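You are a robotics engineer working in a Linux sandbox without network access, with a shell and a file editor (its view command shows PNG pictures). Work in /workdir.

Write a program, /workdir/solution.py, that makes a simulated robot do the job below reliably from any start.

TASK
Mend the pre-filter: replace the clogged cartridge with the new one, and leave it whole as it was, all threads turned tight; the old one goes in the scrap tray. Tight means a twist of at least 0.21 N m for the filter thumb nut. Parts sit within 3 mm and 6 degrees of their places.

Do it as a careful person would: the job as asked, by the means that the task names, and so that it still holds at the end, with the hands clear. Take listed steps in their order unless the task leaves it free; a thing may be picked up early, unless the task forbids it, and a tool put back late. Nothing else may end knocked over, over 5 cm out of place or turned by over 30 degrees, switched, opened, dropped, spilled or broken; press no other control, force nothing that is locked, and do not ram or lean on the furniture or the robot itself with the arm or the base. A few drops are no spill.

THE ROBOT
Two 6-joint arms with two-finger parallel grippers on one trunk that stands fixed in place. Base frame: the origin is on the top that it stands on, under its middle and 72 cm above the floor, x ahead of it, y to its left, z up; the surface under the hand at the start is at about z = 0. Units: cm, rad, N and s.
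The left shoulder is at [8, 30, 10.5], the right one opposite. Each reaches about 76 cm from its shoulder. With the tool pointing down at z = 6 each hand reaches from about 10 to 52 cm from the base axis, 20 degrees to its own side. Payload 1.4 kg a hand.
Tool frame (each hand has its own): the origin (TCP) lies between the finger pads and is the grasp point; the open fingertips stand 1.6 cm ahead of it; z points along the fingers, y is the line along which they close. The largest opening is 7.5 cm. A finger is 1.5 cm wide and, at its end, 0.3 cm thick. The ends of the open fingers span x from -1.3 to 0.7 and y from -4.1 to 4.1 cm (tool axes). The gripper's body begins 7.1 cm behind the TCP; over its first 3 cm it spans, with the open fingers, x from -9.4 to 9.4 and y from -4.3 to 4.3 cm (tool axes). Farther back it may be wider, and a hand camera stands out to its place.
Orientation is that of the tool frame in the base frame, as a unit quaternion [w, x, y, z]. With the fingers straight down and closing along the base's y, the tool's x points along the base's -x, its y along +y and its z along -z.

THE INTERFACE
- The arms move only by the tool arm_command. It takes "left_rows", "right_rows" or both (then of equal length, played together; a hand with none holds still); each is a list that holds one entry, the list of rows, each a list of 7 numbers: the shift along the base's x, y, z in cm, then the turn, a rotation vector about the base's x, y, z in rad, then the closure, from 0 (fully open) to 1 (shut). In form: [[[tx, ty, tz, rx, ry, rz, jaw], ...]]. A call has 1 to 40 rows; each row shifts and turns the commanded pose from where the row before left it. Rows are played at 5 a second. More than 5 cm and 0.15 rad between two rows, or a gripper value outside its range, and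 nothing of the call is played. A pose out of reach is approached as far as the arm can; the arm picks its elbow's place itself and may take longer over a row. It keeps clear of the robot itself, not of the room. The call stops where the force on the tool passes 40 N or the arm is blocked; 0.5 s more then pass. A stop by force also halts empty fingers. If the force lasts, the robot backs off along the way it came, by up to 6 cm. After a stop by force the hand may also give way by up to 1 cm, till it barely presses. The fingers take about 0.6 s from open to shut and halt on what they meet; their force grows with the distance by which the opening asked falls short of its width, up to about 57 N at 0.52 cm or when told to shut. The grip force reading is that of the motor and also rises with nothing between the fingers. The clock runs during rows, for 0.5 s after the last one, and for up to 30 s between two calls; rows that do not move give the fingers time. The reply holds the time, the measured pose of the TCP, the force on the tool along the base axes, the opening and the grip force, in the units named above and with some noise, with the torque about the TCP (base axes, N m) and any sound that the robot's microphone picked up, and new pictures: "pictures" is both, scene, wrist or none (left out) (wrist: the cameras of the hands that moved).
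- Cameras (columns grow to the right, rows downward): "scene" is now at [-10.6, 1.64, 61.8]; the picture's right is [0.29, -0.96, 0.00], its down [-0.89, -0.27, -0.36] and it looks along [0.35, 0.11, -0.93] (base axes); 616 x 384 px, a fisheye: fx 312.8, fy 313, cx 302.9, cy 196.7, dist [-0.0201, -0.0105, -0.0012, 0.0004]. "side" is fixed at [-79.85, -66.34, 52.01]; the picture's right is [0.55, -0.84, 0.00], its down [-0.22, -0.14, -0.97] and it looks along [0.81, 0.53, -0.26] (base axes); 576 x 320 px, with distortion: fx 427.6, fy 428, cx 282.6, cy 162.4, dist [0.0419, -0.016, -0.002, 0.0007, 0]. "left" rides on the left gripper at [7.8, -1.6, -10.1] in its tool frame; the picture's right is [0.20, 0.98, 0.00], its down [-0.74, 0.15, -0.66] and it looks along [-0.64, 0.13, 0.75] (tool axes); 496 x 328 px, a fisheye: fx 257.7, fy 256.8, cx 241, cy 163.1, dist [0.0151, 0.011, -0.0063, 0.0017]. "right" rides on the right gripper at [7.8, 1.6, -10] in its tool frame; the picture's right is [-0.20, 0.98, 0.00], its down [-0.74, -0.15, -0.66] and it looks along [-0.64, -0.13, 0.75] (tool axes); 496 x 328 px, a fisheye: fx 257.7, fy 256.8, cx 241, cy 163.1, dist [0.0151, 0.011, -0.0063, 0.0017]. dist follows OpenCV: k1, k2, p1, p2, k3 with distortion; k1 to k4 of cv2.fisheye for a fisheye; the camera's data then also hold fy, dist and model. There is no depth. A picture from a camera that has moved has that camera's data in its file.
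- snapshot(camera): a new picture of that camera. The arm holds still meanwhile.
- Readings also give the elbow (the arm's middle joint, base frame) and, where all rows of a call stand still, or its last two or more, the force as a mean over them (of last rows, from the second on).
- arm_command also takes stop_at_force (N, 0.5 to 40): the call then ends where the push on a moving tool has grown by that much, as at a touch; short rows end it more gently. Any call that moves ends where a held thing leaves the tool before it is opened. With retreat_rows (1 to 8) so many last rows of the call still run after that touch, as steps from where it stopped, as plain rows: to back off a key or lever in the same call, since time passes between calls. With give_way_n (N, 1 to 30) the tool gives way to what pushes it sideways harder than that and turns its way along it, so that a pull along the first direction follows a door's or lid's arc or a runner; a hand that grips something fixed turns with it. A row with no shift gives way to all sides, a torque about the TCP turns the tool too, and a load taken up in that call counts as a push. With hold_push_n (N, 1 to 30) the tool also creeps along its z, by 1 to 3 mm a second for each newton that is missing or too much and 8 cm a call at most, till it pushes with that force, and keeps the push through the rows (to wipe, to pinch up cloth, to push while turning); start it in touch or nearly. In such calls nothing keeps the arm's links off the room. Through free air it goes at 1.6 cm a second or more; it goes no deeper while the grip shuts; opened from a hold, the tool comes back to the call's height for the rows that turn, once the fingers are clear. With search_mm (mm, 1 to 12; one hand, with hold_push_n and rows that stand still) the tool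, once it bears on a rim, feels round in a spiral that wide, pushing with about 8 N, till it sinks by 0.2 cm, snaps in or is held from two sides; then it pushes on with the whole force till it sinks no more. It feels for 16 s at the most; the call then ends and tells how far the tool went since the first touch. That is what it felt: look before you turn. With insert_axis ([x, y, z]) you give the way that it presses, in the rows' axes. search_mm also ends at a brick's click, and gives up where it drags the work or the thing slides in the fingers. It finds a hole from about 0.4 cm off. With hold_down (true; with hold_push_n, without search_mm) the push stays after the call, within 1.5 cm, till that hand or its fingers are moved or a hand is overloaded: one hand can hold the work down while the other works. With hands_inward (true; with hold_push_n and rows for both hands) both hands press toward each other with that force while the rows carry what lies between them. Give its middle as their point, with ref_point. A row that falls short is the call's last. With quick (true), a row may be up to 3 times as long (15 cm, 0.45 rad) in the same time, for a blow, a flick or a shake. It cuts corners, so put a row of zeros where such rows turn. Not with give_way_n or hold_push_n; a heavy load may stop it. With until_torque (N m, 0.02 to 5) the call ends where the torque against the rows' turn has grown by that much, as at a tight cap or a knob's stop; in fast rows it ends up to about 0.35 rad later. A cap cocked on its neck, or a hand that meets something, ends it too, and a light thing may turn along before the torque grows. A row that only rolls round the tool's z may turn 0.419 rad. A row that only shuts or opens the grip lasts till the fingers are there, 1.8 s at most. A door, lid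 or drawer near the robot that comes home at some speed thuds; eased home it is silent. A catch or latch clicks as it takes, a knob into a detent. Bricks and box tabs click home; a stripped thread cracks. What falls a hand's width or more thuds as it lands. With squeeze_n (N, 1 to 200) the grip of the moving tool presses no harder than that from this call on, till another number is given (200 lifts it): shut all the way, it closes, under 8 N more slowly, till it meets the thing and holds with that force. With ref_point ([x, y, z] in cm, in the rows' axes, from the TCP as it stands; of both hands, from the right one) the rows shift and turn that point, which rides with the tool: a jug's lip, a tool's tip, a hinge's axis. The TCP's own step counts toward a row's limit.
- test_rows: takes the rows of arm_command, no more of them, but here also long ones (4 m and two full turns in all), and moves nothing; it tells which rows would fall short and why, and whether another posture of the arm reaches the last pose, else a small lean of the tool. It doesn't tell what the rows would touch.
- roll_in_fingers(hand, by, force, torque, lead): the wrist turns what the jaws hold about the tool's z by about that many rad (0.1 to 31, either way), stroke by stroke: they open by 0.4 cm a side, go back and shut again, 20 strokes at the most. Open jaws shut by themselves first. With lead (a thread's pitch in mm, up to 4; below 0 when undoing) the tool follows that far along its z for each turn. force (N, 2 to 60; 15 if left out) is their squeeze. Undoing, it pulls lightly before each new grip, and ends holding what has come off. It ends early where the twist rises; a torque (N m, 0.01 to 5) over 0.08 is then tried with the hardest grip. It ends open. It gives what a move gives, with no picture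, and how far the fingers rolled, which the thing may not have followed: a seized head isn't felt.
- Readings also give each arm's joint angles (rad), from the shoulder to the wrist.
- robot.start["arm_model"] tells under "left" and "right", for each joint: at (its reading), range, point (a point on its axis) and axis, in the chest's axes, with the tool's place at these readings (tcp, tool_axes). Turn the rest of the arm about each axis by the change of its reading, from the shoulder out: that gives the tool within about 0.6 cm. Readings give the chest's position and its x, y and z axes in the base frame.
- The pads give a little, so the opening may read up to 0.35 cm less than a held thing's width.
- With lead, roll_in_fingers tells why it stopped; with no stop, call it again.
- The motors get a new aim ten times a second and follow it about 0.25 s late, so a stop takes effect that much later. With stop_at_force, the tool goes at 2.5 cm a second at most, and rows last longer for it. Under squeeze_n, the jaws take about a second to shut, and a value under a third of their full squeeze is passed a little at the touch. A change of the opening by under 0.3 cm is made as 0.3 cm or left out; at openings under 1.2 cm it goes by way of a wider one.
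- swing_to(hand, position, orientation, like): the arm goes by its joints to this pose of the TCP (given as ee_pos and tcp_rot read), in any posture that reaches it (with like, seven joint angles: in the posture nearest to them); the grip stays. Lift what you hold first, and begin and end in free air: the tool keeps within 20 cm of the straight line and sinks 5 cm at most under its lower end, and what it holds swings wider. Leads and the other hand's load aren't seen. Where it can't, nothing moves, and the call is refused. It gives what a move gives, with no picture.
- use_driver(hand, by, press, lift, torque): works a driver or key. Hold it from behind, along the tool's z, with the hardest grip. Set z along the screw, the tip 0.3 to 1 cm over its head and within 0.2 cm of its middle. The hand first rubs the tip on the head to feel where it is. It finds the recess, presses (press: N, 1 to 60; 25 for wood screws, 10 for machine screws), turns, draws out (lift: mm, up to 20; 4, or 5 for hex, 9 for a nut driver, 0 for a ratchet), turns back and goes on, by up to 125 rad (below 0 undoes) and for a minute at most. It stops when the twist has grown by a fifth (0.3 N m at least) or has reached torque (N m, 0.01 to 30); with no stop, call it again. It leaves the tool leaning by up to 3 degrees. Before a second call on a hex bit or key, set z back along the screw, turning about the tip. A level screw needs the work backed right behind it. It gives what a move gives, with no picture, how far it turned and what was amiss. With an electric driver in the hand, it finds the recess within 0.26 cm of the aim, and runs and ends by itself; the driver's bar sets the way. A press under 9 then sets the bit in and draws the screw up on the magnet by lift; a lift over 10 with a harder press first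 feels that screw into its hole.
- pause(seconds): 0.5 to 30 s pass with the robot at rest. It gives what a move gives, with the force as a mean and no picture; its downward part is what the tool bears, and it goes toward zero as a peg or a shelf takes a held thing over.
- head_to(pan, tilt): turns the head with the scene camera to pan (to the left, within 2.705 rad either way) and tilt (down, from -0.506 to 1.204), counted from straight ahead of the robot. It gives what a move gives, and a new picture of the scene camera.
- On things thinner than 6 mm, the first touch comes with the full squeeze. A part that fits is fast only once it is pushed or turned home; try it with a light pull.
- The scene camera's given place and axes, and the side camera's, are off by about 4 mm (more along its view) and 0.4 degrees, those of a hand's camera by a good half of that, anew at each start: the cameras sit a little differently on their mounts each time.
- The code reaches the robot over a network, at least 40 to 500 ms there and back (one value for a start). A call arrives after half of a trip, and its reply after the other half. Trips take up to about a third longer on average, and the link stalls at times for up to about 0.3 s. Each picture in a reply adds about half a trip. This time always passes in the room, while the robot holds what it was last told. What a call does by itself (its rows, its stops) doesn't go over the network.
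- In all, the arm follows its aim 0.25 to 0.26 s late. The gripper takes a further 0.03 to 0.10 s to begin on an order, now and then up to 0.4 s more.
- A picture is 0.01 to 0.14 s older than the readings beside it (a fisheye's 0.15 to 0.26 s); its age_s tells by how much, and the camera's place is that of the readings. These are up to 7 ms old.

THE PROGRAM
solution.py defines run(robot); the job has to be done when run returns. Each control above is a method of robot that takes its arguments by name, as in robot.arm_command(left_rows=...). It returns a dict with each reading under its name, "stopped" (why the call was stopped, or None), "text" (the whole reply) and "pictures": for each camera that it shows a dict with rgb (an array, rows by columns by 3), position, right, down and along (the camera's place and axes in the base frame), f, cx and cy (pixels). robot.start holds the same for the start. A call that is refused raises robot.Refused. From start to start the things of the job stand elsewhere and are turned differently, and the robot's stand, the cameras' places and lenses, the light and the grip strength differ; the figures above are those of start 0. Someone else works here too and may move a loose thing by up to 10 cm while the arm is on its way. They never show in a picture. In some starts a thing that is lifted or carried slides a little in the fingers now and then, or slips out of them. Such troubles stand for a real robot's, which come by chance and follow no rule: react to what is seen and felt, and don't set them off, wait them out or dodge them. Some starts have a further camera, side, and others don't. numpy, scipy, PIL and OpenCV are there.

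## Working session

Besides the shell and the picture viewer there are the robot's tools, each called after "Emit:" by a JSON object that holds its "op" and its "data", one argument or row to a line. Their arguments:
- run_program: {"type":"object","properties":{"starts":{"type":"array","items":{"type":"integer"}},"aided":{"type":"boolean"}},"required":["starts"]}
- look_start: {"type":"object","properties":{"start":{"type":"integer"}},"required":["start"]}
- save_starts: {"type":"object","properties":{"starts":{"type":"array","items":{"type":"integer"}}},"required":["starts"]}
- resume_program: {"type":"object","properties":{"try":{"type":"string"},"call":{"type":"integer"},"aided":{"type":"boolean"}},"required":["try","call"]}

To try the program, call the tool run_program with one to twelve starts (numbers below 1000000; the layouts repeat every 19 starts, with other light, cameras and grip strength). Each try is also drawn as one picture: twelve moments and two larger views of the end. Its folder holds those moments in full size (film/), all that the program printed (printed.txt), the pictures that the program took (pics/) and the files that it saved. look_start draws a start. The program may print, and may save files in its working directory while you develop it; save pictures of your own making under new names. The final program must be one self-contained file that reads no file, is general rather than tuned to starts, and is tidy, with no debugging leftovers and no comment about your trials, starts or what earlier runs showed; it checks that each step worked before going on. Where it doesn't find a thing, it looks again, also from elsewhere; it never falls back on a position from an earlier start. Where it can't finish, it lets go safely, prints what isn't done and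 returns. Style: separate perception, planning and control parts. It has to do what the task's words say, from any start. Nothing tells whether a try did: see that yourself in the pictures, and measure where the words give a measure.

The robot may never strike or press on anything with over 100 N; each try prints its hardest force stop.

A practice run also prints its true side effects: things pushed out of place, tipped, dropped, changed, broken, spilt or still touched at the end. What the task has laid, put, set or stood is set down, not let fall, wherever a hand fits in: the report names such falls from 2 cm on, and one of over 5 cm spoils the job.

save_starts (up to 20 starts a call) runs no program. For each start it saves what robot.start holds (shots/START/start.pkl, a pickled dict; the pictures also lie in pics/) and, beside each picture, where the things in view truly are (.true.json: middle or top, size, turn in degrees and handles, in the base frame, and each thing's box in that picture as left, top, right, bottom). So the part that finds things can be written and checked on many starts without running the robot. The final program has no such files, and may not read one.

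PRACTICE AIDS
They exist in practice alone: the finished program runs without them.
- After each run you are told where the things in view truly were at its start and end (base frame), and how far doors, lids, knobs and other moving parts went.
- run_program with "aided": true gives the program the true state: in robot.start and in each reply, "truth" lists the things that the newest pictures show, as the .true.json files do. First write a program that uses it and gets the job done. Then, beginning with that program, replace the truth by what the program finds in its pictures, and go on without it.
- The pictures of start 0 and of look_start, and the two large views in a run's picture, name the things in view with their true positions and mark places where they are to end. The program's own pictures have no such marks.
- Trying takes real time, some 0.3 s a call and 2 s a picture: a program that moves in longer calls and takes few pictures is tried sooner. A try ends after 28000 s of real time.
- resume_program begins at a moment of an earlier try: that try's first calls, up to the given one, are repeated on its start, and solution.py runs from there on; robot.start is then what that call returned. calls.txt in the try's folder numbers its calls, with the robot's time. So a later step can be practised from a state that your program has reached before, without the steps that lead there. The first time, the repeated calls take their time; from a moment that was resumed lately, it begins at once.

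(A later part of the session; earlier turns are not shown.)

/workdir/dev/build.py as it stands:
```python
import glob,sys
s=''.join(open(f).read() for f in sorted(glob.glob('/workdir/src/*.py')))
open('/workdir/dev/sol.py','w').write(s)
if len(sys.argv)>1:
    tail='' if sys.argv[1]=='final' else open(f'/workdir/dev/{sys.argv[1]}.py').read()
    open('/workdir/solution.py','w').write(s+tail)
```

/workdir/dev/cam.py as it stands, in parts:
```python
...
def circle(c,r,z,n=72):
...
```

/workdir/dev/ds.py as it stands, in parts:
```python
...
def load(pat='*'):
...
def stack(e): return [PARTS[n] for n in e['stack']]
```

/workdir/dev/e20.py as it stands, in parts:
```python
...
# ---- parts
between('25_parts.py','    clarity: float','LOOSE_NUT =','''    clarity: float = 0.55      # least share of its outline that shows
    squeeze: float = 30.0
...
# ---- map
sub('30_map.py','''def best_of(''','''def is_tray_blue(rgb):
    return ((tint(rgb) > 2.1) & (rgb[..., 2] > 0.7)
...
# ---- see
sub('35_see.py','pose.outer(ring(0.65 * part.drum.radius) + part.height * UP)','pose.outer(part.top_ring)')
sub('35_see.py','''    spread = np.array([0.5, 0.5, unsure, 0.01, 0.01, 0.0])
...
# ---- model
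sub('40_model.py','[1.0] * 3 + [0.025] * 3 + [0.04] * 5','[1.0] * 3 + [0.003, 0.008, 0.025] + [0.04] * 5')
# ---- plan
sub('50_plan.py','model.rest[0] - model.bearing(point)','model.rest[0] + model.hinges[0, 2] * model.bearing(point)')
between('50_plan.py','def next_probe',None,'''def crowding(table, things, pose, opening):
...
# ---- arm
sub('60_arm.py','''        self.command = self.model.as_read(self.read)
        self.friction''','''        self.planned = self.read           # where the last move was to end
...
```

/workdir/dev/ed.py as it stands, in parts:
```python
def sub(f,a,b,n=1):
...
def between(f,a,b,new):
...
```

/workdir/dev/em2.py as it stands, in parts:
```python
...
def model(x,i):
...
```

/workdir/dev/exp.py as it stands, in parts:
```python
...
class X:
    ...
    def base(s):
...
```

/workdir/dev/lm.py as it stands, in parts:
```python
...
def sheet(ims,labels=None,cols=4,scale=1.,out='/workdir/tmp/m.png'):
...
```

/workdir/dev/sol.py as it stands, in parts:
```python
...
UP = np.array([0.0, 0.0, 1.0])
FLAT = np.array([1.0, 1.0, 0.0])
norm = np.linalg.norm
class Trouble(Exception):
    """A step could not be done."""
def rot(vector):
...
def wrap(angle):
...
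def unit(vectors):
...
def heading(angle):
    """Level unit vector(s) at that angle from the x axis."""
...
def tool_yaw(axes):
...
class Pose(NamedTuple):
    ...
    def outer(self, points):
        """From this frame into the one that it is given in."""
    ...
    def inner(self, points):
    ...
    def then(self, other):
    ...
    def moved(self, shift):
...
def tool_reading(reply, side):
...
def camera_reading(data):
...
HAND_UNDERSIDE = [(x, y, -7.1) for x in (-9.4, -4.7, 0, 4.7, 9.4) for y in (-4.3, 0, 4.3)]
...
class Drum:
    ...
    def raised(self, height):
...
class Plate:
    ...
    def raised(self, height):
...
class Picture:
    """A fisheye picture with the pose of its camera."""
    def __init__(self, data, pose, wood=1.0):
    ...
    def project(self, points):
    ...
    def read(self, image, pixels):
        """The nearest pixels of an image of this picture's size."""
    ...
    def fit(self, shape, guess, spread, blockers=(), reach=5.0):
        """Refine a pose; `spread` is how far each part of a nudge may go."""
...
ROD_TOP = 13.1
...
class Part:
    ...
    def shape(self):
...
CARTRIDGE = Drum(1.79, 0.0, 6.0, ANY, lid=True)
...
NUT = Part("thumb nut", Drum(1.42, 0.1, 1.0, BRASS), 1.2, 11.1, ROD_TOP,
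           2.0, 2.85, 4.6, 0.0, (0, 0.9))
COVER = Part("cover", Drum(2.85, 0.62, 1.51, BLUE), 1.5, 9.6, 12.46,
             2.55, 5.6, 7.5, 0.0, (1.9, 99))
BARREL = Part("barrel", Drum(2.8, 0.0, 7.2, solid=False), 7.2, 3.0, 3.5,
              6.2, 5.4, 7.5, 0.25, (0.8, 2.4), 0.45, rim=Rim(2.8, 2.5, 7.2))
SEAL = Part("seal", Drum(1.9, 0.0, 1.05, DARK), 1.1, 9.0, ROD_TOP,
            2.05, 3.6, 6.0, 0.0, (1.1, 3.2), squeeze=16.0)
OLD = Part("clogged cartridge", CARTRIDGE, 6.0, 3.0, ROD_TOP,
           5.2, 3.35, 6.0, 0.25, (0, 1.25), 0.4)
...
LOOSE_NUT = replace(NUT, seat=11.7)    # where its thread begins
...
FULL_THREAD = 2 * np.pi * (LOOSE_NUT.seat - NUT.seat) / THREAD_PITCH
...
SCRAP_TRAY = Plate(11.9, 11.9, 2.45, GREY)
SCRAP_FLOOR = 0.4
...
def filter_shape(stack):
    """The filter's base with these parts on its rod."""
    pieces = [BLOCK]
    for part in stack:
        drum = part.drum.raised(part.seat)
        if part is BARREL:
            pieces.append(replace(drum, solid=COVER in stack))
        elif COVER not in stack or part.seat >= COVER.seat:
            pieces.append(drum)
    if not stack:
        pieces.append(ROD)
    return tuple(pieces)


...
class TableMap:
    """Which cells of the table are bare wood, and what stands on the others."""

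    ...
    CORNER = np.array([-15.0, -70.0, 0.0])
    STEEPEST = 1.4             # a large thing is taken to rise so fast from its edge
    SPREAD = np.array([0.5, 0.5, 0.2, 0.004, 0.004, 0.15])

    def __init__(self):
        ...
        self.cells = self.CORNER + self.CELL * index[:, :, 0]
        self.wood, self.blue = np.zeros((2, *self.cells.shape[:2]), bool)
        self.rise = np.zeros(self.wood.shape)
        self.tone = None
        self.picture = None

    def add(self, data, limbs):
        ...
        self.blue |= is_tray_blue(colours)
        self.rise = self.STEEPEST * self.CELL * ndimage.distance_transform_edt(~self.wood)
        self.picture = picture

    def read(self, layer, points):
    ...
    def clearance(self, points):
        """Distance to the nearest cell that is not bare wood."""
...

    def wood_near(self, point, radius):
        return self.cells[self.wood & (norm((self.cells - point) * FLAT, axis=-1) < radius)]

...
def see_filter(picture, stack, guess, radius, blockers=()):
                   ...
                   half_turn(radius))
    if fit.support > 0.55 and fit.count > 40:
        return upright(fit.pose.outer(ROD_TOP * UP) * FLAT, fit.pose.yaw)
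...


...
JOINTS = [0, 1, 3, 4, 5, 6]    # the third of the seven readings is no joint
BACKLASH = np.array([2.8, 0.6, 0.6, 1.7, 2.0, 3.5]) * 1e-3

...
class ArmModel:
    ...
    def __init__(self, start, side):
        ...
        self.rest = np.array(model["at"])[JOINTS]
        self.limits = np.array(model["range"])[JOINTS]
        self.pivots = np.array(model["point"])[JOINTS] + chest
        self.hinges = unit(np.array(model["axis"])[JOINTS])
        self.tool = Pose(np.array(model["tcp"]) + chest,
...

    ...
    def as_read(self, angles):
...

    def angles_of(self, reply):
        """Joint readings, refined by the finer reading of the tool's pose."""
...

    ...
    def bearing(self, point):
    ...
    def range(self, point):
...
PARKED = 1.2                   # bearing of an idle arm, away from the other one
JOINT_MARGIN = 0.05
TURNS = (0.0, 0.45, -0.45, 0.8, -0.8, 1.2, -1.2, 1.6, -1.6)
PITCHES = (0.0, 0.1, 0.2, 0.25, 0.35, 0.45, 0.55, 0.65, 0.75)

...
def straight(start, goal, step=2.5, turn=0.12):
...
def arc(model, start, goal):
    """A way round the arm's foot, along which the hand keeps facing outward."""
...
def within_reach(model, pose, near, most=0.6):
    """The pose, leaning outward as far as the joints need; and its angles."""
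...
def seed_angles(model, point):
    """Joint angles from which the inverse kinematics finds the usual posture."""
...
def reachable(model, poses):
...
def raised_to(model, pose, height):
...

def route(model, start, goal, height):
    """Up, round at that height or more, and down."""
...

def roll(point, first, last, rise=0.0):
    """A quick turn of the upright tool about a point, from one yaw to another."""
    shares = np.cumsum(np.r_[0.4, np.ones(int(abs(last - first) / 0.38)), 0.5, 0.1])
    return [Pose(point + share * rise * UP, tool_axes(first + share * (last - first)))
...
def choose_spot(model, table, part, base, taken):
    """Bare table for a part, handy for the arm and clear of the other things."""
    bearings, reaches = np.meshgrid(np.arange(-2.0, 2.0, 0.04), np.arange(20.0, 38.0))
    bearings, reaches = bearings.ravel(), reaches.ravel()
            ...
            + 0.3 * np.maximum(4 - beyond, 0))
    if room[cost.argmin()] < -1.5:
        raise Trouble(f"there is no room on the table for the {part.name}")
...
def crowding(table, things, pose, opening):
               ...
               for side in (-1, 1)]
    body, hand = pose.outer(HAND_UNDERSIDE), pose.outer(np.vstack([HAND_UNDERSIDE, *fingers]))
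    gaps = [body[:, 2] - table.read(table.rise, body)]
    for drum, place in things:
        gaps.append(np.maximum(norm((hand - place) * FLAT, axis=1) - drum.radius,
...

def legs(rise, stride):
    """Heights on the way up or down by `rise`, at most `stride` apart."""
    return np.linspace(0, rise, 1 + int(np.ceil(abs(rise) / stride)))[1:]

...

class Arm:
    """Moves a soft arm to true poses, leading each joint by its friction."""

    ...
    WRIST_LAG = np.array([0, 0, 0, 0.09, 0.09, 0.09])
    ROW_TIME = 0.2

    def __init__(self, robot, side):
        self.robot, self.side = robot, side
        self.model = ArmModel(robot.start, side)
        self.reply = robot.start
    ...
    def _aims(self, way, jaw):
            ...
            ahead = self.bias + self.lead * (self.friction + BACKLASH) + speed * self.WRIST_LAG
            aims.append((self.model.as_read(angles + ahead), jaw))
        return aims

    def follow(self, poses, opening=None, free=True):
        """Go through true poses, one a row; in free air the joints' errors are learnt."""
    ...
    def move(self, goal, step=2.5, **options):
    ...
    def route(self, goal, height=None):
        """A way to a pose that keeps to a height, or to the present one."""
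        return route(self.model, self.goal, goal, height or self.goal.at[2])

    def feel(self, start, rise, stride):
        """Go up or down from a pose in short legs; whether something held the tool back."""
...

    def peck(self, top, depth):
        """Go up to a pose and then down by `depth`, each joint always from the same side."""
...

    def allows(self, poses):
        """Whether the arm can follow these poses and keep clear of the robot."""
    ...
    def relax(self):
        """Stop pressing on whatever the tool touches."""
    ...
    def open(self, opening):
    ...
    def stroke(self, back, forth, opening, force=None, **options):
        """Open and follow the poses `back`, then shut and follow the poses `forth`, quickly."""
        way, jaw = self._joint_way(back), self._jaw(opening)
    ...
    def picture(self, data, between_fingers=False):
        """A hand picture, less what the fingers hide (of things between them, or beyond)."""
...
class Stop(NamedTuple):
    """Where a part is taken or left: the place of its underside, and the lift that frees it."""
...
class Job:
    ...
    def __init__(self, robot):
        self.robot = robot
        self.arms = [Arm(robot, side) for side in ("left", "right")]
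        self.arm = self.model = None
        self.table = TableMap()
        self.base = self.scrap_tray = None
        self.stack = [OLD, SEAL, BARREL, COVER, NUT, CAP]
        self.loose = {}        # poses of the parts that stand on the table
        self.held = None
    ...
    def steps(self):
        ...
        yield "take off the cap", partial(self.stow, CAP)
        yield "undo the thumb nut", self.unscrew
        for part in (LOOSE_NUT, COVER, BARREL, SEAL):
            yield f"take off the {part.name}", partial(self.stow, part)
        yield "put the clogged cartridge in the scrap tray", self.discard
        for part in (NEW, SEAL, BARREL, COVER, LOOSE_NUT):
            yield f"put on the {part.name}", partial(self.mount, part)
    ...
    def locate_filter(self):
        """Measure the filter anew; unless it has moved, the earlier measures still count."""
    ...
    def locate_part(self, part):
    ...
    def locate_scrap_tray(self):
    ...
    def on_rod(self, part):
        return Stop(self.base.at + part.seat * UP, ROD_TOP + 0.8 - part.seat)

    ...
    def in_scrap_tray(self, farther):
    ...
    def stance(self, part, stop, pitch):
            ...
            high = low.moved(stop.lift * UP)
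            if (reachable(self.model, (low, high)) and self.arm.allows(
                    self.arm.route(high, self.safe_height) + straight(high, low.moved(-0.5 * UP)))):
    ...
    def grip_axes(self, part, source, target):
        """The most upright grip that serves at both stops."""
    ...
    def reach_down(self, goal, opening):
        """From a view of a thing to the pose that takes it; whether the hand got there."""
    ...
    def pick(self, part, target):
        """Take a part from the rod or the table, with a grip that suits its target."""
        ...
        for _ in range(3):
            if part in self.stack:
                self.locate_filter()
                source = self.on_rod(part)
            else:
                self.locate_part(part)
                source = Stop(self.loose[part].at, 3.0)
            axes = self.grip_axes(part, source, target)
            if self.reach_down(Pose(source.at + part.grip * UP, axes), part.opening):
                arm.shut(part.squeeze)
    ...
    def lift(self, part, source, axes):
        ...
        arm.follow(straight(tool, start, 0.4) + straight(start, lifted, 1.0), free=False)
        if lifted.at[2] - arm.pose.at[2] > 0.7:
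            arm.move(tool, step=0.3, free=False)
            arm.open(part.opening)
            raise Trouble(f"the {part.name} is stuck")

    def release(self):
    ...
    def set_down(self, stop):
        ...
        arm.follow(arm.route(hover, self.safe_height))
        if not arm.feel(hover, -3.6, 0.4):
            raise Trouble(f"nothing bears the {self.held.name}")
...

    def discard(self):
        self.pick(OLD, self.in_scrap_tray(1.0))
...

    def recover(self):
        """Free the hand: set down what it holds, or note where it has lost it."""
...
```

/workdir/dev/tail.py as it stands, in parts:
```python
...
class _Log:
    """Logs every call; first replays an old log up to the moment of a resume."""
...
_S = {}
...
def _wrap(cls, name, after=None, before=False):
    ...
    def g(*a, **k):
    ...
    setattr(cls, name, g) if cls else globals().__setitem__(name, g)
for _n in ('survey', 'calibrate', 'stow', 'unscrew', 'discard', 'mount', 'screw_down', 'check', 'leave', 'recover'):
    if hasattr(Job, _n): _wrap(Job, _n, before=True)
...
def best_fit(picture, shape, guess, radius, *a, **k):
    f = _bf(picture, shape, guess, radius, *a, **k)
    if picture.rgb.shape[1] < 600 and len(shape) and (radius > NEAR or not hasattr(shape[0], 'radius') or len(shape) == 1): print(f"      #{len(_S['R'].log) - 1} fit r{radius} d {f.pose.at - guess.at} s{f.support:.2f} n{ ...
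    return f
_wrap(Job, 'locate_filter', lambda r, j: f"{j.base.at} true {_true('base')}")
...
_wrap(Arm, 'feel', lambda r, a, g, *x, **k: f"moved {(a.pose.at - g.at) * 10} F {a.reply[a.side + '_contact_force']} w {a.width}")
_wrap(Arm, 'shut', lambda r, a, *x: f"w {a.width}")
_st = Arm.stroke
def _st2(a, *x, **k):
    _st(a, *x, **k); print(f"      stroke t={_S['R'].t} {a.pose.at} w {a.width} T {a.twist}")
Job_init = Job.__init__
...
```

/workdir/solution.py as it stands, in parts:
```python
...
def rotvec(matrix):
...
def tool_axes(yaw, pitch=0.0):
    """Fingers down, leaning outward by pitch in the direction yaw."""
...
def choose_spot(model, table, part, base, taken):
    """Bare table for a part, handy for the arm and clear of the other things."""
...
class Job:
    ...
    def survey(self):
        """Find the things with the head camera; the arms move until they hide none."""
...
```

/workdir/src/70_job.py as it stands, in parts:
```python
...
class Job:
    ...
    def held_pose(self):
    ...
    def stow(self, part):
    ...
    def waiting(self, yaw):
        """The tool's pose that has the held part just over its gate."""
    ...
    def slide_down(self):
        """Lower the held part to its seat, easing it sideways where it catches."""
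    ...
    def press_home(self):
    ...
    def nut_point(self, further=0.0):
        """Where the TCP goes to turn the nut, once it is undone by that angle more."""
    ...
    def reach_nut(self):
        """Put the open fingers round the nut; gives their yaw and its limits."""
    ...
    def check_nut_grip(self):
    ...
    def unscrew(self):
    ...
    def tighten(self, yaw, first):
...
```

View /workdir/tmp/m.png

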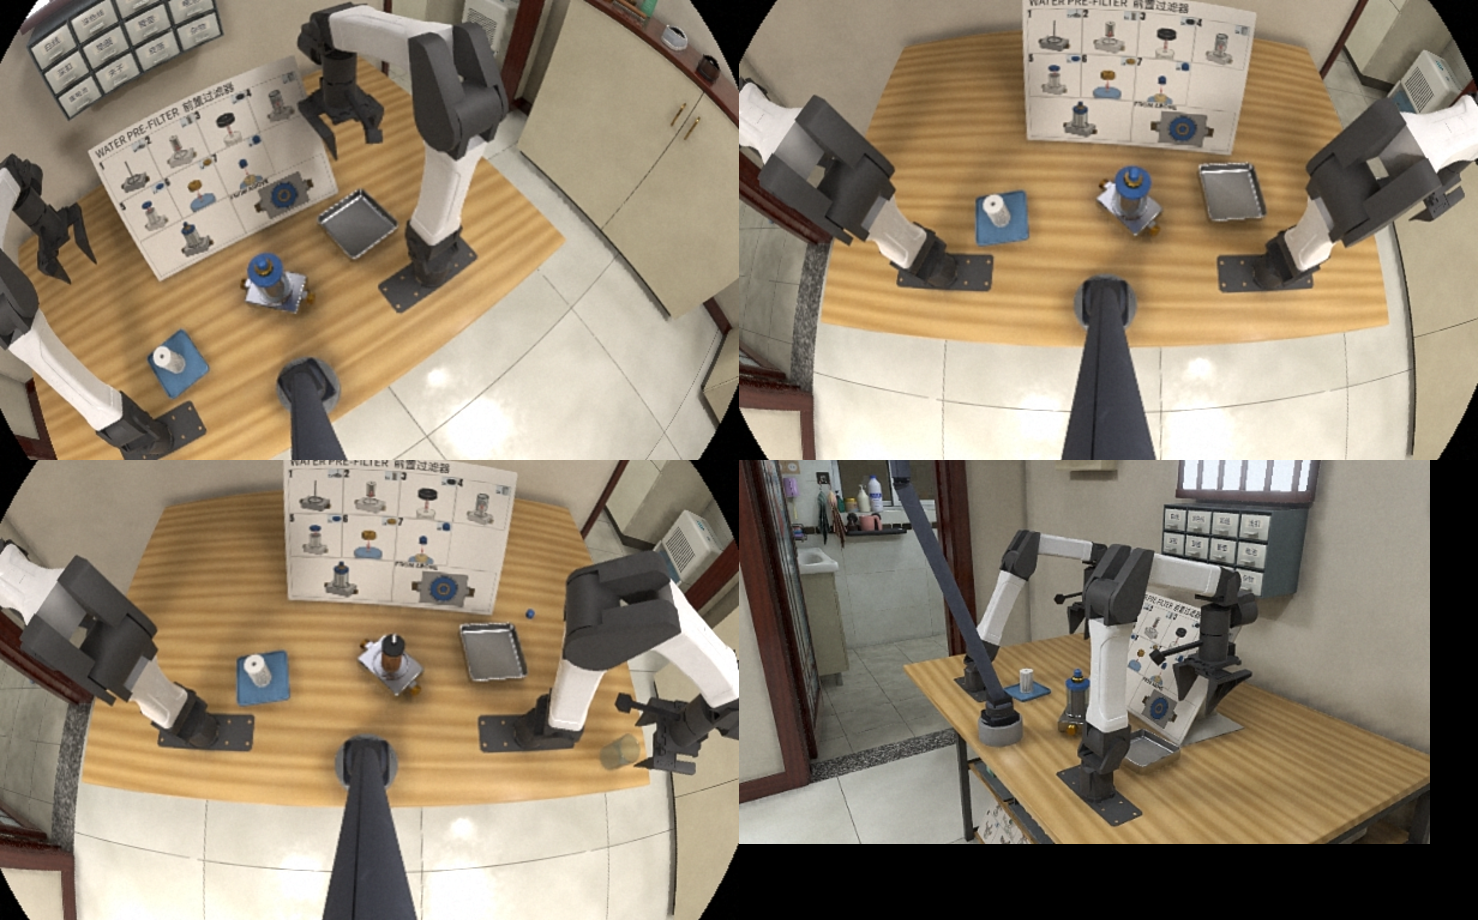

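```bash
cd /workdir/dev; cat > q6.py <<'E'
import pickle,numpy as np,sol
from sol import *
np.set_printoptions(linewidth=220,suppress=True,precision=1)
L=pickle.load(open('../runs/015_start26/log.pkl','rb'))
for i in (209,210,211,218,219,220,221): r=L[i]; print(i,r['call'][0],r.get('right_ee_pos'),r.get('right_contact_force'),r.get('stopped'),[l for l in r['text'].split('\n') if 'heard' in l])
for i,j in ((210,208),(220,218)):
    p=tool_reading(L[j],'right')
    for r in np.array(L[i]['call'][1]['right_rows'][0]):
        p=Pose(p.at+r[:3],rot(r[3:6])@p.axes); print(p.at,f'{np.arccos(-p.axes[2,2]):.2f}',p.outer((-9.4,0,-7.1)))
    print()
E
python q6.py
```

```text
209 test_rows None None None []
210 arm_command [34.96, -42.84, 3.57] [-0.2, 1.0, 1.3] None []
211 arm_command [35.12, -42.98, 3.26] [0.5, 0.0, 1.8] None []
218 arm_command [34.98, -42.97, 4.33] [0.4, -0.4, -2.6] None []
219 test_rows None None None []
220 arm_command [17.72, -7.28, 16.76] [2.2, 3.4, 2.2] None []
221 arm_command [17.72, -7.29, 16.75] [2.7, 3.3, 1.3] None []
[18.8 -5.3 16.9] 0.05 [22.7  2.9 24.5]
[18.9 -5.2 17.2] 0.06 [22.8  2.9 24.8]
[18.9 -5.1 17.3] 0.06 [22.8  3.  24.9]
[21.4 -6.1 17.3] 0.07 [26.1  1.5 24.9]
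[23.8 -7.4 17.2] 0.07 [29.2 -0.3 24.9]
[26.1 -8.9 17.2] 0.07 [32.2 -2.4 24.9]
[ 28.2 -10.7  17.1] 0.08 [34.9 -4.8 24.9]
[ 30.2 -12.7  17.1] 0.08 [37.4 -7.5 24.9]
[ 32.  -14.9  17.1] 0.08 [ 39.6 -10.5  24.9]
[ 33.6 -17.3  17.1] 0.09 [ 41.5 -13.6  24.9]
[ 34.9 -19.9  17. ] 0.09 [ 43.2 -17.   24.9]
[ 36.  -22.6  17. ] 0.09 [ 44.5 -20.5  24.9]
[ 36.8 -25.5  17. ] 0.09 [ 45.4 -24.2  25. ]
[ 37.4 -28.4  17. ] 0.10 [ 46. -28.  25.]
[ 37.6 -31.4  17. ] 0.10 [ 46.3 -31.8  25. ]
[ 37.6 -34.5  17. ] 0.10 [ 46.1 -35.7  25. ]
[ 37.3 -37.5  17. ] 0.11 [ 45.6 -39.5  25. ]
[ 36.7 -40.6  17. ] 0.11 [ 44.7 -43.4  25.1]
[ 36.1 -42.5  17. ] 0.11 [ 44.  -45.8  25.1]
[ 35.8 -43.3  17. ] 0.11 [ 43.6 -46.7  25.1]
[ 36.2 -43.8  17. ] 0.13 [ 43.8 -47.2  25.3]
[ 35.8 -43.6  14.7] 0.14 [ 43.4 -47.   23. ]
[ 35.7 -43.6  12.4] 0.13 [ 43.3 -47.   20.7]
[ 35.6 -43.5   9.3] 0.10 [ 43.5 -47.1  17.3]
[ 35.5 -43.5   7.1] 0.09 [ 43.5 -47.   15. ]
[ 35.3 -43.4   4.9] 0.08 [ 43.3 -47.   12.7]
[ 34.9 -43.2   3.5] 0.06 [ 43.1 -46.9  11.2]
[ 34.7 -43.1   3. ] 0.05 [ 42.9 -46.8  10.5]
[ 34.5 -43.1   2.8] 0.04 [ 42.8 -46.8  10.3]

[ 34.1 -42.5   6.9] 0.00 [ 42.6 -46.3  14. ]
[ 34.  -42.4   9.3] 0.00 [ 42.6 -46.2  16.4]
[ 34.  -42.3  11.7] 0.00 [ 42.6 -46.1  18.8]
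[ 34.2 -42.4  13.1] 0.03 [ 43.  -46.3  20. ]
[ 34.6 -42.6  14.6] 0.01 [ 43.3 -46.4  21.6]
[ 34.9 -42.7  15.1] 0.00 [ 43.5 -46.5  22.3]
[ 35.  -42.7  15.3] 0.01 [ 43.6 -46.5  22.5]
[ 35.3 -39.7  15.5] 0.02 [ 44.1 -42.6  22.8]
[ 35.9 -37.   15.5] 0.02 [ 44.9 -39.   22.8]
[ 36.2 -34.2  15.5] 0.03 [ 45.4 -35.4  22.8]
[ 36.2 -31.4  15.4] 0.03 [ 45.4 -31.8  22.8]
[ 35.9 -28.7  15.4] 0.03 [ 45.1 -28.2  22.7]
[ 35.3 -26.   15.4] 0.03 [ 44.5 -24.7  22.7]
[ 34.5 -23.5  15.4] 0.02 [ 43.5 -21.3  22.7]
[ 33.5 -21.   15.4] 0.02 [ 42.3 -18.1  22.7]
[ 32.2 -18.7  15.5] 0.02 [ 40.8 -15.   22.6]
[ 30.8 -16.6  15.5] 0.02 [ 39.  -12.1  22.6]
[ 29.2 -14.6  15.5] 0.03 [37.  -9.4 22.6]
[ 27.4 -12.8  15.5] 0.03 [34.7 -6.9 22.6]
[ 25.5 -11.3  15.5] 0.03 [32.2 -4.7 22.6]
[ 23.5 -10.   15.6] 0.03 [29.6 -2.8 22.6]
[21.3 -8.9 15.6] 0.03 [26.8 -1.1 22.5]
[19.1 -8.1 15.6] 0.04 [23.9  0.2 22.5]
[17.6 -7.7 15.7] 0.05 [22.   0.9 22.5]
[17.1 -7.6 15.7] 0.05 [21.2  1.2 22.5]
[16.9 -7.5 15.7] 0.05 [20.9  1.3 22.5]
[16.9 -7.5 15.7] 0.05 [20.9  1.3 22.5]
```

```bash
cd /workdir/dev; cat > q7.py <<'E'
import pickle,numpy as np,sol
from sol import *
from scipy.optimize import least_squares
L=pickle.load(open('../runs/015_start26/log.pkl','rb'))
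d=[r['pictures']['scene'] for r in L[:230] if 'scene' in r.get('pictures',{})][1]
p=Picture(d,camera_reading(d))
for u,z in (((90,152),26.5),((295,57),26.5),((163,279),0.3),((338,190),0.3)):
    r=least_squares(lambda x:p.project(np.r_[x,z])-np.array(u)/1.2,[40,0]); print(z,r.x.round(1))
E
python q7.py; cp -r ../src src_015
cat > e30.py <<'E'
from ed import *
# --- parts
between('25_parts.py','    for part in stack:\n        drum = part.drum.raised','    if not stack:','''    for part in stack:
        drum = part.drum.raised(part.seat)
        if part is BARREL:
            pieces.append(replace(drum, solid=COVER in stack))
        elif part.seat >= COVER.seat or (COVER not in stack
                                         and (part is SEAL or BARREL not in stack)):
            pieces.append(drum)
''')
sub('35_see.py','fit.support > 0.55 and fit.count > 40','fit.support > 0.5 and fit.count > 40')
# --- map
sub('30_map.py','''    STEEPEST = 1.4             # a large thing is taken to rise so fast from its edge
''','''    LARGE = 18.0               # a thing as wide as this may be tall, like the leaflet
    STEEPEST = 2.2             # it is taken to rise so fast from its near edge
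''')
sub('30_map.py','''        self.wood, self.blue = np.zeros((2, *self.cells.shape[:2]), bool)
        self.rise = np.zeros(self.wood.shape)
''','''        self.wood, self.blue, self.large = np.zeros((3, *self.cells.shape[:2]), bool)
''')
sub('30_map.py','''        self.rise = self.STEEPEST * self.CELL * ndimage.distance_transform_edt(~self.wood)
''','''        bare = ndimage.binary_opening(self.wood, np.ones((3, 3)))
        self.large = ndimage.grey_opening(~bare, int(self.LARGE / self.CELL) + 1, mode="nearest")
''')
sub('30_map.py','''    def wood_near(''','''    def rise(self, points):
        """How tall a large thing may be at these places."""
        inward = unit((self.picture.pose.at - points) * FLAT)
        lines = points[:, None] + np.arange(13)[:, None] * inward[:, None]
        return self.STEEPEST * self.read(self.large, lines).cumprod(1).sum(1)

    def headroom(self, pose):
        """Height of the hand at a pose over the large things."""
        body = pose.outer(HAND_UNDERSIDE)
        return (body[:, 2] - self.rise(body)).min()

    def wood_near(''')
# --- model
sub('40_model.py','''        self.limits = np.array(model["range"])[JOINTS]
''','''        self.limits = np.array(model["range"])[JOINTS]
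        self.limits[2, 0] = LEAST_BEND
''')
sub('40_model.py','''BACKLASH = ''','''LEAST_BEND = 0.45              # of the elbow; a straighter arm cannot follow a line
BACKLASH = ''')
# --- plan
sub('50_plan.py','0.55, 0.65, 0.75)','0.55, 0.65, 0.75, 0.85)')
between('50_plan.py','def route(model','def roll(','''def swing(model, table, start, goal):
    """An arc, drawn in toward the arm's foot as far as large things ask."""
    def drawn_in(pose, reach):
        return pose.moved(min(0.0, reach - model.range(pose.at)) * heading(model.bearing(pose.at)))

    ways = [arc(model, start, goal)]
    for reach in (27, 24, 21, 18):
        corners = start, drawn_in(start, reach), drawn_in(goal, reach), goal
        ways.append([pose for a, b in zip(corners, corners[1:]) if norm(b.at - a.at) > 0
                     for pose in arc(model, a, b)] or ways[0])
    return max(ways, key=lambda way: min(3, *(table.headroom(pose) // 1 for pose in way)))


def route(model, table, start, goal, height):
    """Up, round at that height or more, and down."""
    first, last = raised_to(model, start, height), raised_to(model, goal, height)
    way = straight(start, first) if first.at[2] > start.at[2] + 0.3 else []
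    near = seed_angles(model, start.at)
    for pose in swing(model, table, way[-1] if way else start, last):
        pose, near = within_reach(model, pose, near)
        way.append(pose)
    return way + straight(last, goal)


''')
sub('50_plan.py','def roll(point, first, last, rise=0.0):','def roll(point, first, last, rise=0.0, pace=0.38):')
sub('50_plan.py','abs(last - first) / 0.38','abs(last - first) / pace')
sub('50_plan.py','A quick turn of the upright tool','A turn of the upright tool')
between('50_plan.py','    bearings, reaches = np.meshgrid','    if room[cost.argmin()]','''    bearings, reaches = np.meshgrid(np.arange(-2.0, 2.0, 0.04), np.arange(18.0, 40.0))
    bearings, reaches = bearings.ravel(), reaches.ravel()
    outward = heading(bearings)
    spots = model.foot + reaches[:, None] * outward
    gaps = [table.clearance(spots) - part.opening / 2 - 1.5,
            norm((spots - base) * FLAT, axis=1) - 14.5,
            norm(spots + 5 * outward, axis=1) - TRUNK_ROOM]
    for other, pose in taken.items():
        gaps.append(norm((spots - pose.at) * FLAT, axis=1)
                    - (10.0 if max(part.height, other.height) > 3 else 8.0))
    room = np.min(gaps, 0)
    cost = (0.4 * np.abs(bearings - model.bearing(base)) + ((reaches - 25) / 8) ** 2
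            + 0.25 * np.maximum(2 - room, 0) + 10 * np.maximum(-room, 0)
            + 0.1 * table.rise(spots + 11 * outward) + 0.1 * np.maximum(8 - spots[:, 0], 0))
''')
sub('50_plan.py','JOINT_MARGIN = 0.05\n','TRUNK_ROOM = 10.0\nJOINT_MARGIN = 0.05\n')
between('50_plan.py','    body, hand = pose.outer(HAND_UNDERSIDE)','    for drum, place in things','''    hand = pose.outer(np.vstack([HAND_UNDERSIDE, *fingers]))
    gaps = [[table.headroom(pose)]]
''')
# --- arm
sub('60_arm.py','''class Arm:
''','''class Stuck(Trouble):
    """A part does not come off."""


class Arm:
''')
sub('60_arm.py','''    def __init__(self, robot, side):
        self.robot, self.side = robot, side
''','''    def __init__(self, robot, side, table):
        self.robot, self.side, self.table = robot, side, table
''')
sub('60_arm.py','route(self.model, self.goal, goal,','route(self.model, self.table, self.goal, goal,')
sub('60_arm.py','''            aims.append((self.model.as_read(angles + ahead), jaw))
''','''            aims.append((self.model.as_read(self.model.clipped(angles + ahead)), jaw))
''')
sub('40_model.py','''    def angles_of(''','''    def clipped(self, angles):
        """The angles, kept off the joints' stops."""
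        return np.clip(angles, self.limits[:, 0] + 0.02, self.limits[:, 1] - 0.02)

    def angles_of(''')
between('60_arm.py','    def feel(','    def peck(','''    def feel(self, start, depth, stride):
        """Go down from a pose in short legs; whether something held the tool back."""
        first = lag = max(self.pose.at[2] - start.at[2], 0.1)
        for leg in legs(depth, stride):
            goal = start.moved(-leg * UP)
            self.move(goal, step=max(0.2, stride / 4), free=False)
            before, lag = max(lag, 0.1), self.pose.at[2] - goal.at[2]
            if lag > min(before + max(0.2, 0.3 * stride), first + 0.7):
                return True
        return False

''')
sub('60_arm.py','''    def allows(''','''    def trim(self, pose):
        """Come down to a pose in free air, and make up for all that the joints are off there."""
        self.peck(pose.moved(0.4 * UP), 0.4)
        self.bias = self.bias + SAGGING * np.clip(self.planned - self.angles, -0.02, 0.02)

    def allows(''')
sub('60_arm.py','''    ROW_TIME''','''    SAGGING = np.array([0, 1, 1, 1, 0, 0])
    ROW_TIME''')
sub('60_arm.py','self.bias + SAGGING','self.bias + self.SAGGING')
sub('50_plan.py','''def legs(rise, stride):
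    """Heights on the way up or down by `rise`, at most `stride` apart."""
    return np.linspace(0, rise, 1 + int(np.ceil(abs(rise) / stride)))[1:]''','''def legs(depth, stride):
    """Depths on the way down to `depth`, at most `stride` apart."""
    return np.linspace(0, depth, 1 + int(np.ceil(abs(depth) / stride)))[1:]''')
sub('60_arm.py','''        """Open and follow the poses `back`, then shut and follow the poses `forth`, quickly."""''','''        """Open and follow the poses `back`, then shut and follow the poses `forth`."""''')
# --- job
sub('70_job.py','''        self.arms = [Arm(robot, side) for side in ("left", "right")]
        self.arm = self.model = None
        self.table = TableMap()
''','''        self.table = TableMap()
        self.arms = [Arm(robot, side, self.table) for side in ("left", "right")]
        self.arm = self.model = None
''')
sub('70_job.py','''        yield "undo the thumb nut", self.unscrew
        for part in (LOOSE_NUT, COVER, BARREL, SEAL):''','''        yield "take off the thumb nut", self.take_off_nut
        for part in (COVER, BARREL, SEAL):''')
sub('70_job.py','''        yield "put the clogged cartridge in the scrap tray", self.discard
''','''        yield "put the clogged cartridge in the scrap tray", self.discard
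''')
sub('70_job.py','return Stop(self.base.at + part.seat * UP, ROD_TOP + 0.8 - part.seat)','return Stop(self.base.at + part.seat * UP, self.CLEAR - part.seat)')
sub('70_job.py','''    TIGHT = ''','''    CLEAR = ROD_TOP + 0.8      # a part whose underside is so high is off the rod
    TIGHT = ''')
sub('70_job.py','''            if (reachable(self.model, (low, high)) and self.arm.allows(''','''            if (reachable(self.model, (low, high.moved(0.5 * UP))) and self.arm.allows(''')
sub('70_job.py','''            if part in self.stack:
                self.locate_filter()
                source = self.on_rod(part)
            else:
                self.locate_part(part)
                source = Stop(self.loose[part].at, 3.0)
            axes = self.grip_axes(part, source, target)
            if self.reach_down(Pose(source.at + part.grip * UP, axes), part.opening):''','''            if part in self.stack:
                self.locate_filter()
                source, grip = self.on_rod(part), part.grip
            else:
                self.locate_part(part)
                source, grip = Stop(self.loose[part].at, 3.0), part.grip - 0.15
            axes = self.grip_axes(part, source, target)
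            if self.reach_down(Pose(source.at + grip * UP, axes), part.opening):''')
sub('70_job.py','''        if lifted.at[2] - arm.pose.at[2] > 0.7:
            arm.move(tool, step=0.3, free=False)
            arm.open(part.opening)
            raise Trouble(f"the {part.name} is stuck")''','''        if lifted.at[2] - arm.pose.at[2] > 0.7 and arm.push < -6:
            arm.move(tool, step=0.3, free=False)
            self.release()
            raise Stuck(f"the {part.name} is stuck")''')
sub('70_job.py','arm.feel(hover, -3.6, 0.4)','arm.feel(hover, 3.6, 0.4)')
between('70_job.py','    def discard(','    def recover(','''    def in_tray(self):
        place = self.scrap_tray.inner(self.loose[OLD].at)
        return np.abs(place[:2]).max() < SCRAP_TRAY.width / 2 - CARTRIDGE.radius

    def discard(self):
        self.pick(OLD, self.in_scrap_tray(0.0))
        self.locate_scrap_tray()
        self.set_down(self.in_scrap_tray(-1.5))
        if abs(self.loose[OLD].at[2] - SCRAP_FLOOR) > 1.2:
            raise Trouble("the clogged cartridge is not on the floor of the scrap tray")

''')
E
echo
```

```text
26.5 [47.9 12.9]
26.5 [ 44.4 -27.4]
0.3 [34.5 13.9]
0.3 [ 31.7 -27. ]
```

```bash
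cd /workdir/dev; python - <<'E'
s=open('e30.py').read()
i=s.index("between('70_job.py','    def discard('")
s=s[:i]+'''between('70_job.py','    def discard(','    def recover(',\'\'\'    def discarded(self):
        room = SCRAP_TRAY.width / 2 - CARTRIDGE.radius
        return (OLD in self.loose
                and np.abs(self.scrap_tray.inner(self.loose[OLD].at)[:2]).max() < room)

    def discard(self):
        if not self.discarded():
            self.pick(OLD, self.in_scrap_tray(0.0))
            self.locate_scrap_tray()
            self.set_down(self.in_scrap_tray(-1.5))
        self.locate_scrap_tray()
        if not self.discarded():
            raise Trouble("the clogged cartridge is not in the scrap tray")

\'\'\')
sub('70_job.py',\'\'\'            if over_rod and last[2] < ROD_TOP + 0.8:
                arm.move(arm.goal.moved((ROD_TOP + 0.8 - last[2]) * UP), step=0.5, free=False)\'\'\',\'\'\'            if over_rod and last[2] < self.CLEAR:
                arm.move(arm.goal.moved((self.CLEAR - last[2]) * UP), step=0.5, free=False)\'\'\')
sub('70_job.py',\'\'\'self.base.at + (ROD_TOP + 0.8) * UP, yaw)
        arm.follow(arm.route(over))
        if arm.feel(over, part.gate + self.HOVER - ROD_TOP - 0.8, 1.0) and self.level > 1.2:
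            raise Trouble(f"something is in the way of the {part.name}")
\'\'\',\'\'\'self.base.at + self.CLEAR * UP, yaw)
        arm.follow(arm.route(over))
        if arm.feel(over, self.CLEAR - part.gate - self.HOVER, 1.0) and self.level > 1.2:
            raise Trouble(f"something is in the way of the {part.name}")
        arm.trim(self.waiting(yaw))
\'\'\')
between('70_job.py','    def slide_down(','    def press_home(',\'\'\'    def slide_down(self):
        """Lower the held part to its seat, easing it sideways where it catches."""
        arm, part, line = self.arm, self.held, self.arm.goal
        arm.feel(line, line.then(self.grasp).at[2] - part.seat + 0.5, 1.2)
        for aside in 2 * EASINGS:
            height = self.held_pose.at[2]
            if height < part.seat + 0.35:
                return
            start = line.moved(rot(tool_yaw(line.axes) * UP)[:, :2] @ aside
                               + (arm.pose.at[2] + 0.4 - line.at[2]) * UP)
            arm.move(start, step=0.3, free=False)
            arm.feel(start, height - part.seat + 0.9, 1.2)
            if self.held_pose.at[2] < height - 0.5:
                line = start
        raise Trouble(f"the {part.name} does not reach its seat")

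\'\'\')
sub('50_plan.py','PITCHES = ','EASINGS = ((0.3, 0), (-0.3, 0), (0, 0.25), (0, -0.25), (0.55, 0), (-0.55, 0))\\nPITCHES = ')
between('70_job.py','    def unscrew(','    def tighten(',\'\'\'    def unscrew(self):
        yaw, low, high = self.reach_nut()
        while self.undone < 1.12 * FULL_THREAD:
            point, end = self.nut_point(), self.nut_point(high - low)
            self.arm.stroke(roll(point, yaw, low), roll(point, low, high, end[2] - point[2]),
                            NUT.opening, 15 if self.undone else 30)
            self.check_nut_grip()
            yaw, self.undone = high, self.undone + high - low
        self.arm.open(NUT.opening)
        self.stack[-1], self.undone = LOOSE_NUT, FULL_THREAD

    def take_off_nut(self):
        if NUT in self.stack:
            self.unscrew()
        try:
            self.stow(LOOSE_NUT)
        except Stuck:
            self.stack[-1], self.undone = NUT, FULL_THREAD / 2
            raise

    def screw_down(self):
        arm = self.arm
        yaw, low, high = self.reach_nut()
        middle = (low + high) / 2
        while self.undone > -FULL_THREAD:
            point, end = self.nut_point(), self.nut_point(low - high)
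            pace = 0.38 if self.undone > 2 * np.pi else 0.13
            arm.stroke(roll(point, yaw, high),
                       roll(point - 0.1 * UP, high, low, end[2] - point[2], pace),
                       NUT.opening, 18, until_torque=0.15)
            yaw = middle + wrap(tool_yaw(arm.pose.axes) - middle)
            self.undone -= high - yaw
            if not arm.stopped:
                self.check_nut_grip()
                continue
            tight, yaw = self.tighten(yaw, middle + 0.35)
            if tight:
                arm.relax()
                arm.open(NUT.opening)
                self.stack[-1] = NUT
                return
            self.undone -= 0.7
        raise Trouble("the thumb nut does not get tight")

\'\'\')
'''
open('e30.py','w').write(s)
E
python e30.py && python build.py && for s in 23 26 28 35; do grep -A40 'screw_down' ../runs/015_start$s/printed.txt | grep -E 'stroke|stopped|tighten|!!' | cut -c1-150 | tail -n 22 | awk '{printf "%s\n",$0}' | tail -8; echo; done
```

```text
!! #504 t=880.1 TROUBLE the fingers missed the thumb nut
      #521 t=899.8 arm_command stopped in row 3 (left hand): the torque grew by the amount asked; the commanded pose is now the measured one stopped i
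      stroke t=900.6 [24.9  33.34 12.82] w 1.26 T 0.06
!! #522 t=900.6 TROUBLE the fingers missed the thumb nut
      #537 t=919.3 arm_command stopped in row 3 (left hand): the torque grew by the amount asked; the commanded pose is now the measured one stopped i
      stroke t=920.1 [24.02 32.36 12.85] w 2.79 T 0.19
      stroke t=922.3 [24.16 31.82 12.85] w 4.59 T 0.06
   #554 t=937.2 tighten 1.74 0.44 -> (True 0.17) 0 -5 0 0 -4 -3 -9 19 6 0 -2 -3 2 1 2 2 4 -2 18 28 24 34 33 32

      stroke t=759.0 [18.64 -4.42 12.98] w 2.74 T 0.07
      stroke t=767.3 [18.65 -4.45 12.93] w 2.93 T 0.04
      stroke t=776.8 [18.7  -4.48 12.9 ] w 2.79 T 0.05
      stroke t=785.5 [18.69 -4.45 12.81] w 2.93 T 0.1
      #466 t=794.1 arm_command stopped in row 12 (right hand): the torque grew by the amount asked; the commanded pose is now the measured one stopped
      stroke t=794.9 [18.69 -4.47 12.87] w 2.81 T 0.12
      stroke t=797.5 [19.06 -4.58 12.77] w 4.62 T -0.02
   #492 t=821.1 tighten -0.55 1.46 -> (True 0.96) -3 -5 2 7 3 4 6 3 4 21 15 13 -3 -6 3 4 18 27 32 34 33 31 36 36

      stroke t=828.6 [15.32 13.23 13.13] w 2.94 T 0.05
      stroke t=837.4 [15.4  13.25 13.1 ] w 2.75 T 0.08
      stroke t=847.0 [15.38 13.26 12.96] w 2.94 T 0.09
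      stroke t=855.9 [15.36 13.26 12.93] w 2.73 T 0.1
      #472 t=865.0 arm_command stopped in row 11 (left hand): the torque grew by the amount asked; the commanded pose is now the measured one stopped 
      stroke t=866.0 [15.74 13.49 12.89] w 2.94 T 0.1
      stroke t=868.7 [15.18 13.35 12.83] w 4.64 T -0.05
   #493 t=890.2 tighten -2.64 -0.70 -> (True -1.08) -3 0 -11 10 -5 6 5 5 5 3 6 6 7 17 28 26 33 32 34 34 35 33 36 38

      stroke t=831.0 [17.88  2.4  13.18] w 2.73 T 0.06
      stroke t=839.8 [18.29  2.52 13.25] w 2.93 T 0.07
      stroke t=849.0 [18.1   2.44 13.14] w 2.75 T 0.07
      stroke t=858.4 [17.99  2.43 13.06] w 2.86 T 0.18
      #468 t=865.6 arm_command stopped in row 4 (left hand): the torque grew by the amount asked; the commanded pose is now the measured one stopped i
      stroke t=866.6 [18.17  2.45 13.02] w 2.95 T 0.19
      stroke t=868.5 [17.87  2.09 13.34] w 4.64 T 0.04
   #485 t=885.4 tighten -0.32 -0.81 -> (True -1.08) 7 -4 -6 18 -2 -8 -15 19 4 5 3 2 5 2 3 5 8 9 28 33 32 34 36 37
```

```bash
cd /workdir/dev; sed -i "s/'stow', 'unscrew',/'stow', 'unscrew', 'take_off_nut',/" tail.py; python - <<'E'
s=open('tail.py').read()
s=s.replace("""print(f"      stroke t={_S['R'].t} {a.pose.at} w {a.width} T {a.twist}")""","""print(f"      #{len(_S['R'].log) - 1} stroke t={_S['R'].t} {a.pose.at} w {a.width} T {a.twist} undone {_S['job'].undone:.1f}")""")
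s=s.replace("_wrap(Arm, 'shut'","_wrap(Arm, 'trim', lambda r, a, g: f\"err {(a.pose.at - g.at) * 10} F {a.push} bias {a.bias * 1000}\")\n_wrap(Arm, 'shut'")
s=s.replace("""s{f.support:.2f} n{f.count}")
    return _sh""","""turn {np.degrees(rotvec(guess.axes.T @ f.pose.axes))} s{f.support:.2f} n{f.count}")
    return _sh""")
open('tail.py','w').write(s)
E
python build.py tail; cp ../solution.py data/sol_new.py
cat > q8.py <<'E'
import sys,pickle,io,contextlib,importlib.util,numpy as np,cv2,time
from lm import sheet
ims=[];labs=[]
for run,st in [a.split('_') for a in sys.argv[1:]]:
    spec=importlib.util.spec_from_file_location('S','/workdir/dev/data/sol_new.py'); S=importlib.util.module_from_spec(spec); spec.loader.exec_module(S)
    L=pickle.load(open(f'/workdir/runs/{run}_start{st}/log.pkl','rb'))[:30]
    R=S._S['R']=S._Log(None,L)
    with contextlib.redirect_stdout(io.StringIO()):
        j=S.Job(R); j.survey()
    T=j.table; m=j.model
    im=np.zeros((*T.wood.shape,3),np.uint8); im[T.wood]=(150,120,70); im[T.large]=(60,0,0)
    r=T.rise(T.cells.reshape(-1,3)).reshape(T.wood.shape); im[...,2]+=(r*6).astype(np.uint8)
    im=cv2.resize(im,None,fx=2,fy=2,interpolation=cv2.INTER_NEAREST)
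    px=lambda p:(int((p[1]+70)*4),int((p[0]+15)*4))
    for p in (j.base.at,j.scrap_tray.at,j.loose[S.NEW].at): cv2.circle(im,px(p),6,(255,255,255),1)
    out=[]
    for part in (S.CAP,S.LOOSE_NUT,S.COVER,S.BARREL,S.SEAL,S.OLD):
        sp=S.choose_spot(m,T,part,j.base.at,j.loose); j.loose[part]=S.Pose(sp); out.append(sp[:2].round().astype(int).tolist())
        cv2.circle(im,px(sp),int(part.drum.radius*4),(0,255,0),-1)
        t0=time.time()
        w=S.route(m,T,S.Pose(j.base.at+16*S.UP,S.tool_axes(m.bearing(j.base.at),.1)),S.Pose(sp+4*S.UP,S.tool_axes(m.bearing(sp),.1)),17)
        for p in w: cv2.circle(im,px(p.at),1,(255,255,0),-1)
        out[-1].append(int(min(T.headroom(p) for p in w)))
    print(st,int(st)%19,m.side,out,f'{time.time()-t0:.2f}s',flush=True)
    ims.append(im[::-1,::-1]); labs.append(f'{st} L{int(st)%19}')
sheet(ims,labs,cols=3)
E
python q8.py 015_20 015_23 015_25 015_26 015_28 015_29 015_30 015_34 015_35
```

```text
20 1 right [[10, -4, 10], [11, -54, 10], [23, -55, 9], [27, -5, 5], [27, -31, 3], [-1, -54, 10]] 0.04s
23 4 left [[27, 15, 9], [24, 49, 10], [25, 5, 10], [17, 16, 10], [22, 57, 10], [12, 63, 10]] 0.04s
25 6 left [[27, 14, 10], [31, 25, 10], [24, 5, 10], [33, 38, 10], [23, 50, 10], [14, -1, 10]] 0.02s
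26 7 right [[30, -36, 10], [23, -49, 10], [24, -41, 10], [8, -49, 10], [35, -42, 10], [8, 7, 10]] 0.02s
28 9 left [[30, 29, 9], [33, 39, 10], [23, 52, 10], [8, 54, 10], [30, 10, 7], [11, -2, 10]] 0.02s
29 10 left [[11, 3, 10], [30, 12, 10], [9, 55, 10], [23, 58, 9], [25, 32, 5], [-1, 52, -17]] 0.04s
30 11 left [[31, 24, 10], [31, 34, 10], [31, 16, 10], [21, 46, 10], [8, 12, 10], [36, 43, 10]] 0.04s
34 15 right [[31, -35, 10], [23, -49, 10], [24, -40, 10], [7, -51, 9], [34, -43, 10], [31, -15, 5]] 0.02s
35 16 left [[27, 15, 10], [32, 25, 10], [31, 36, 10], [25, 45, 10], [11, 53, 10], [7, 12, 10]] 0.02s
```

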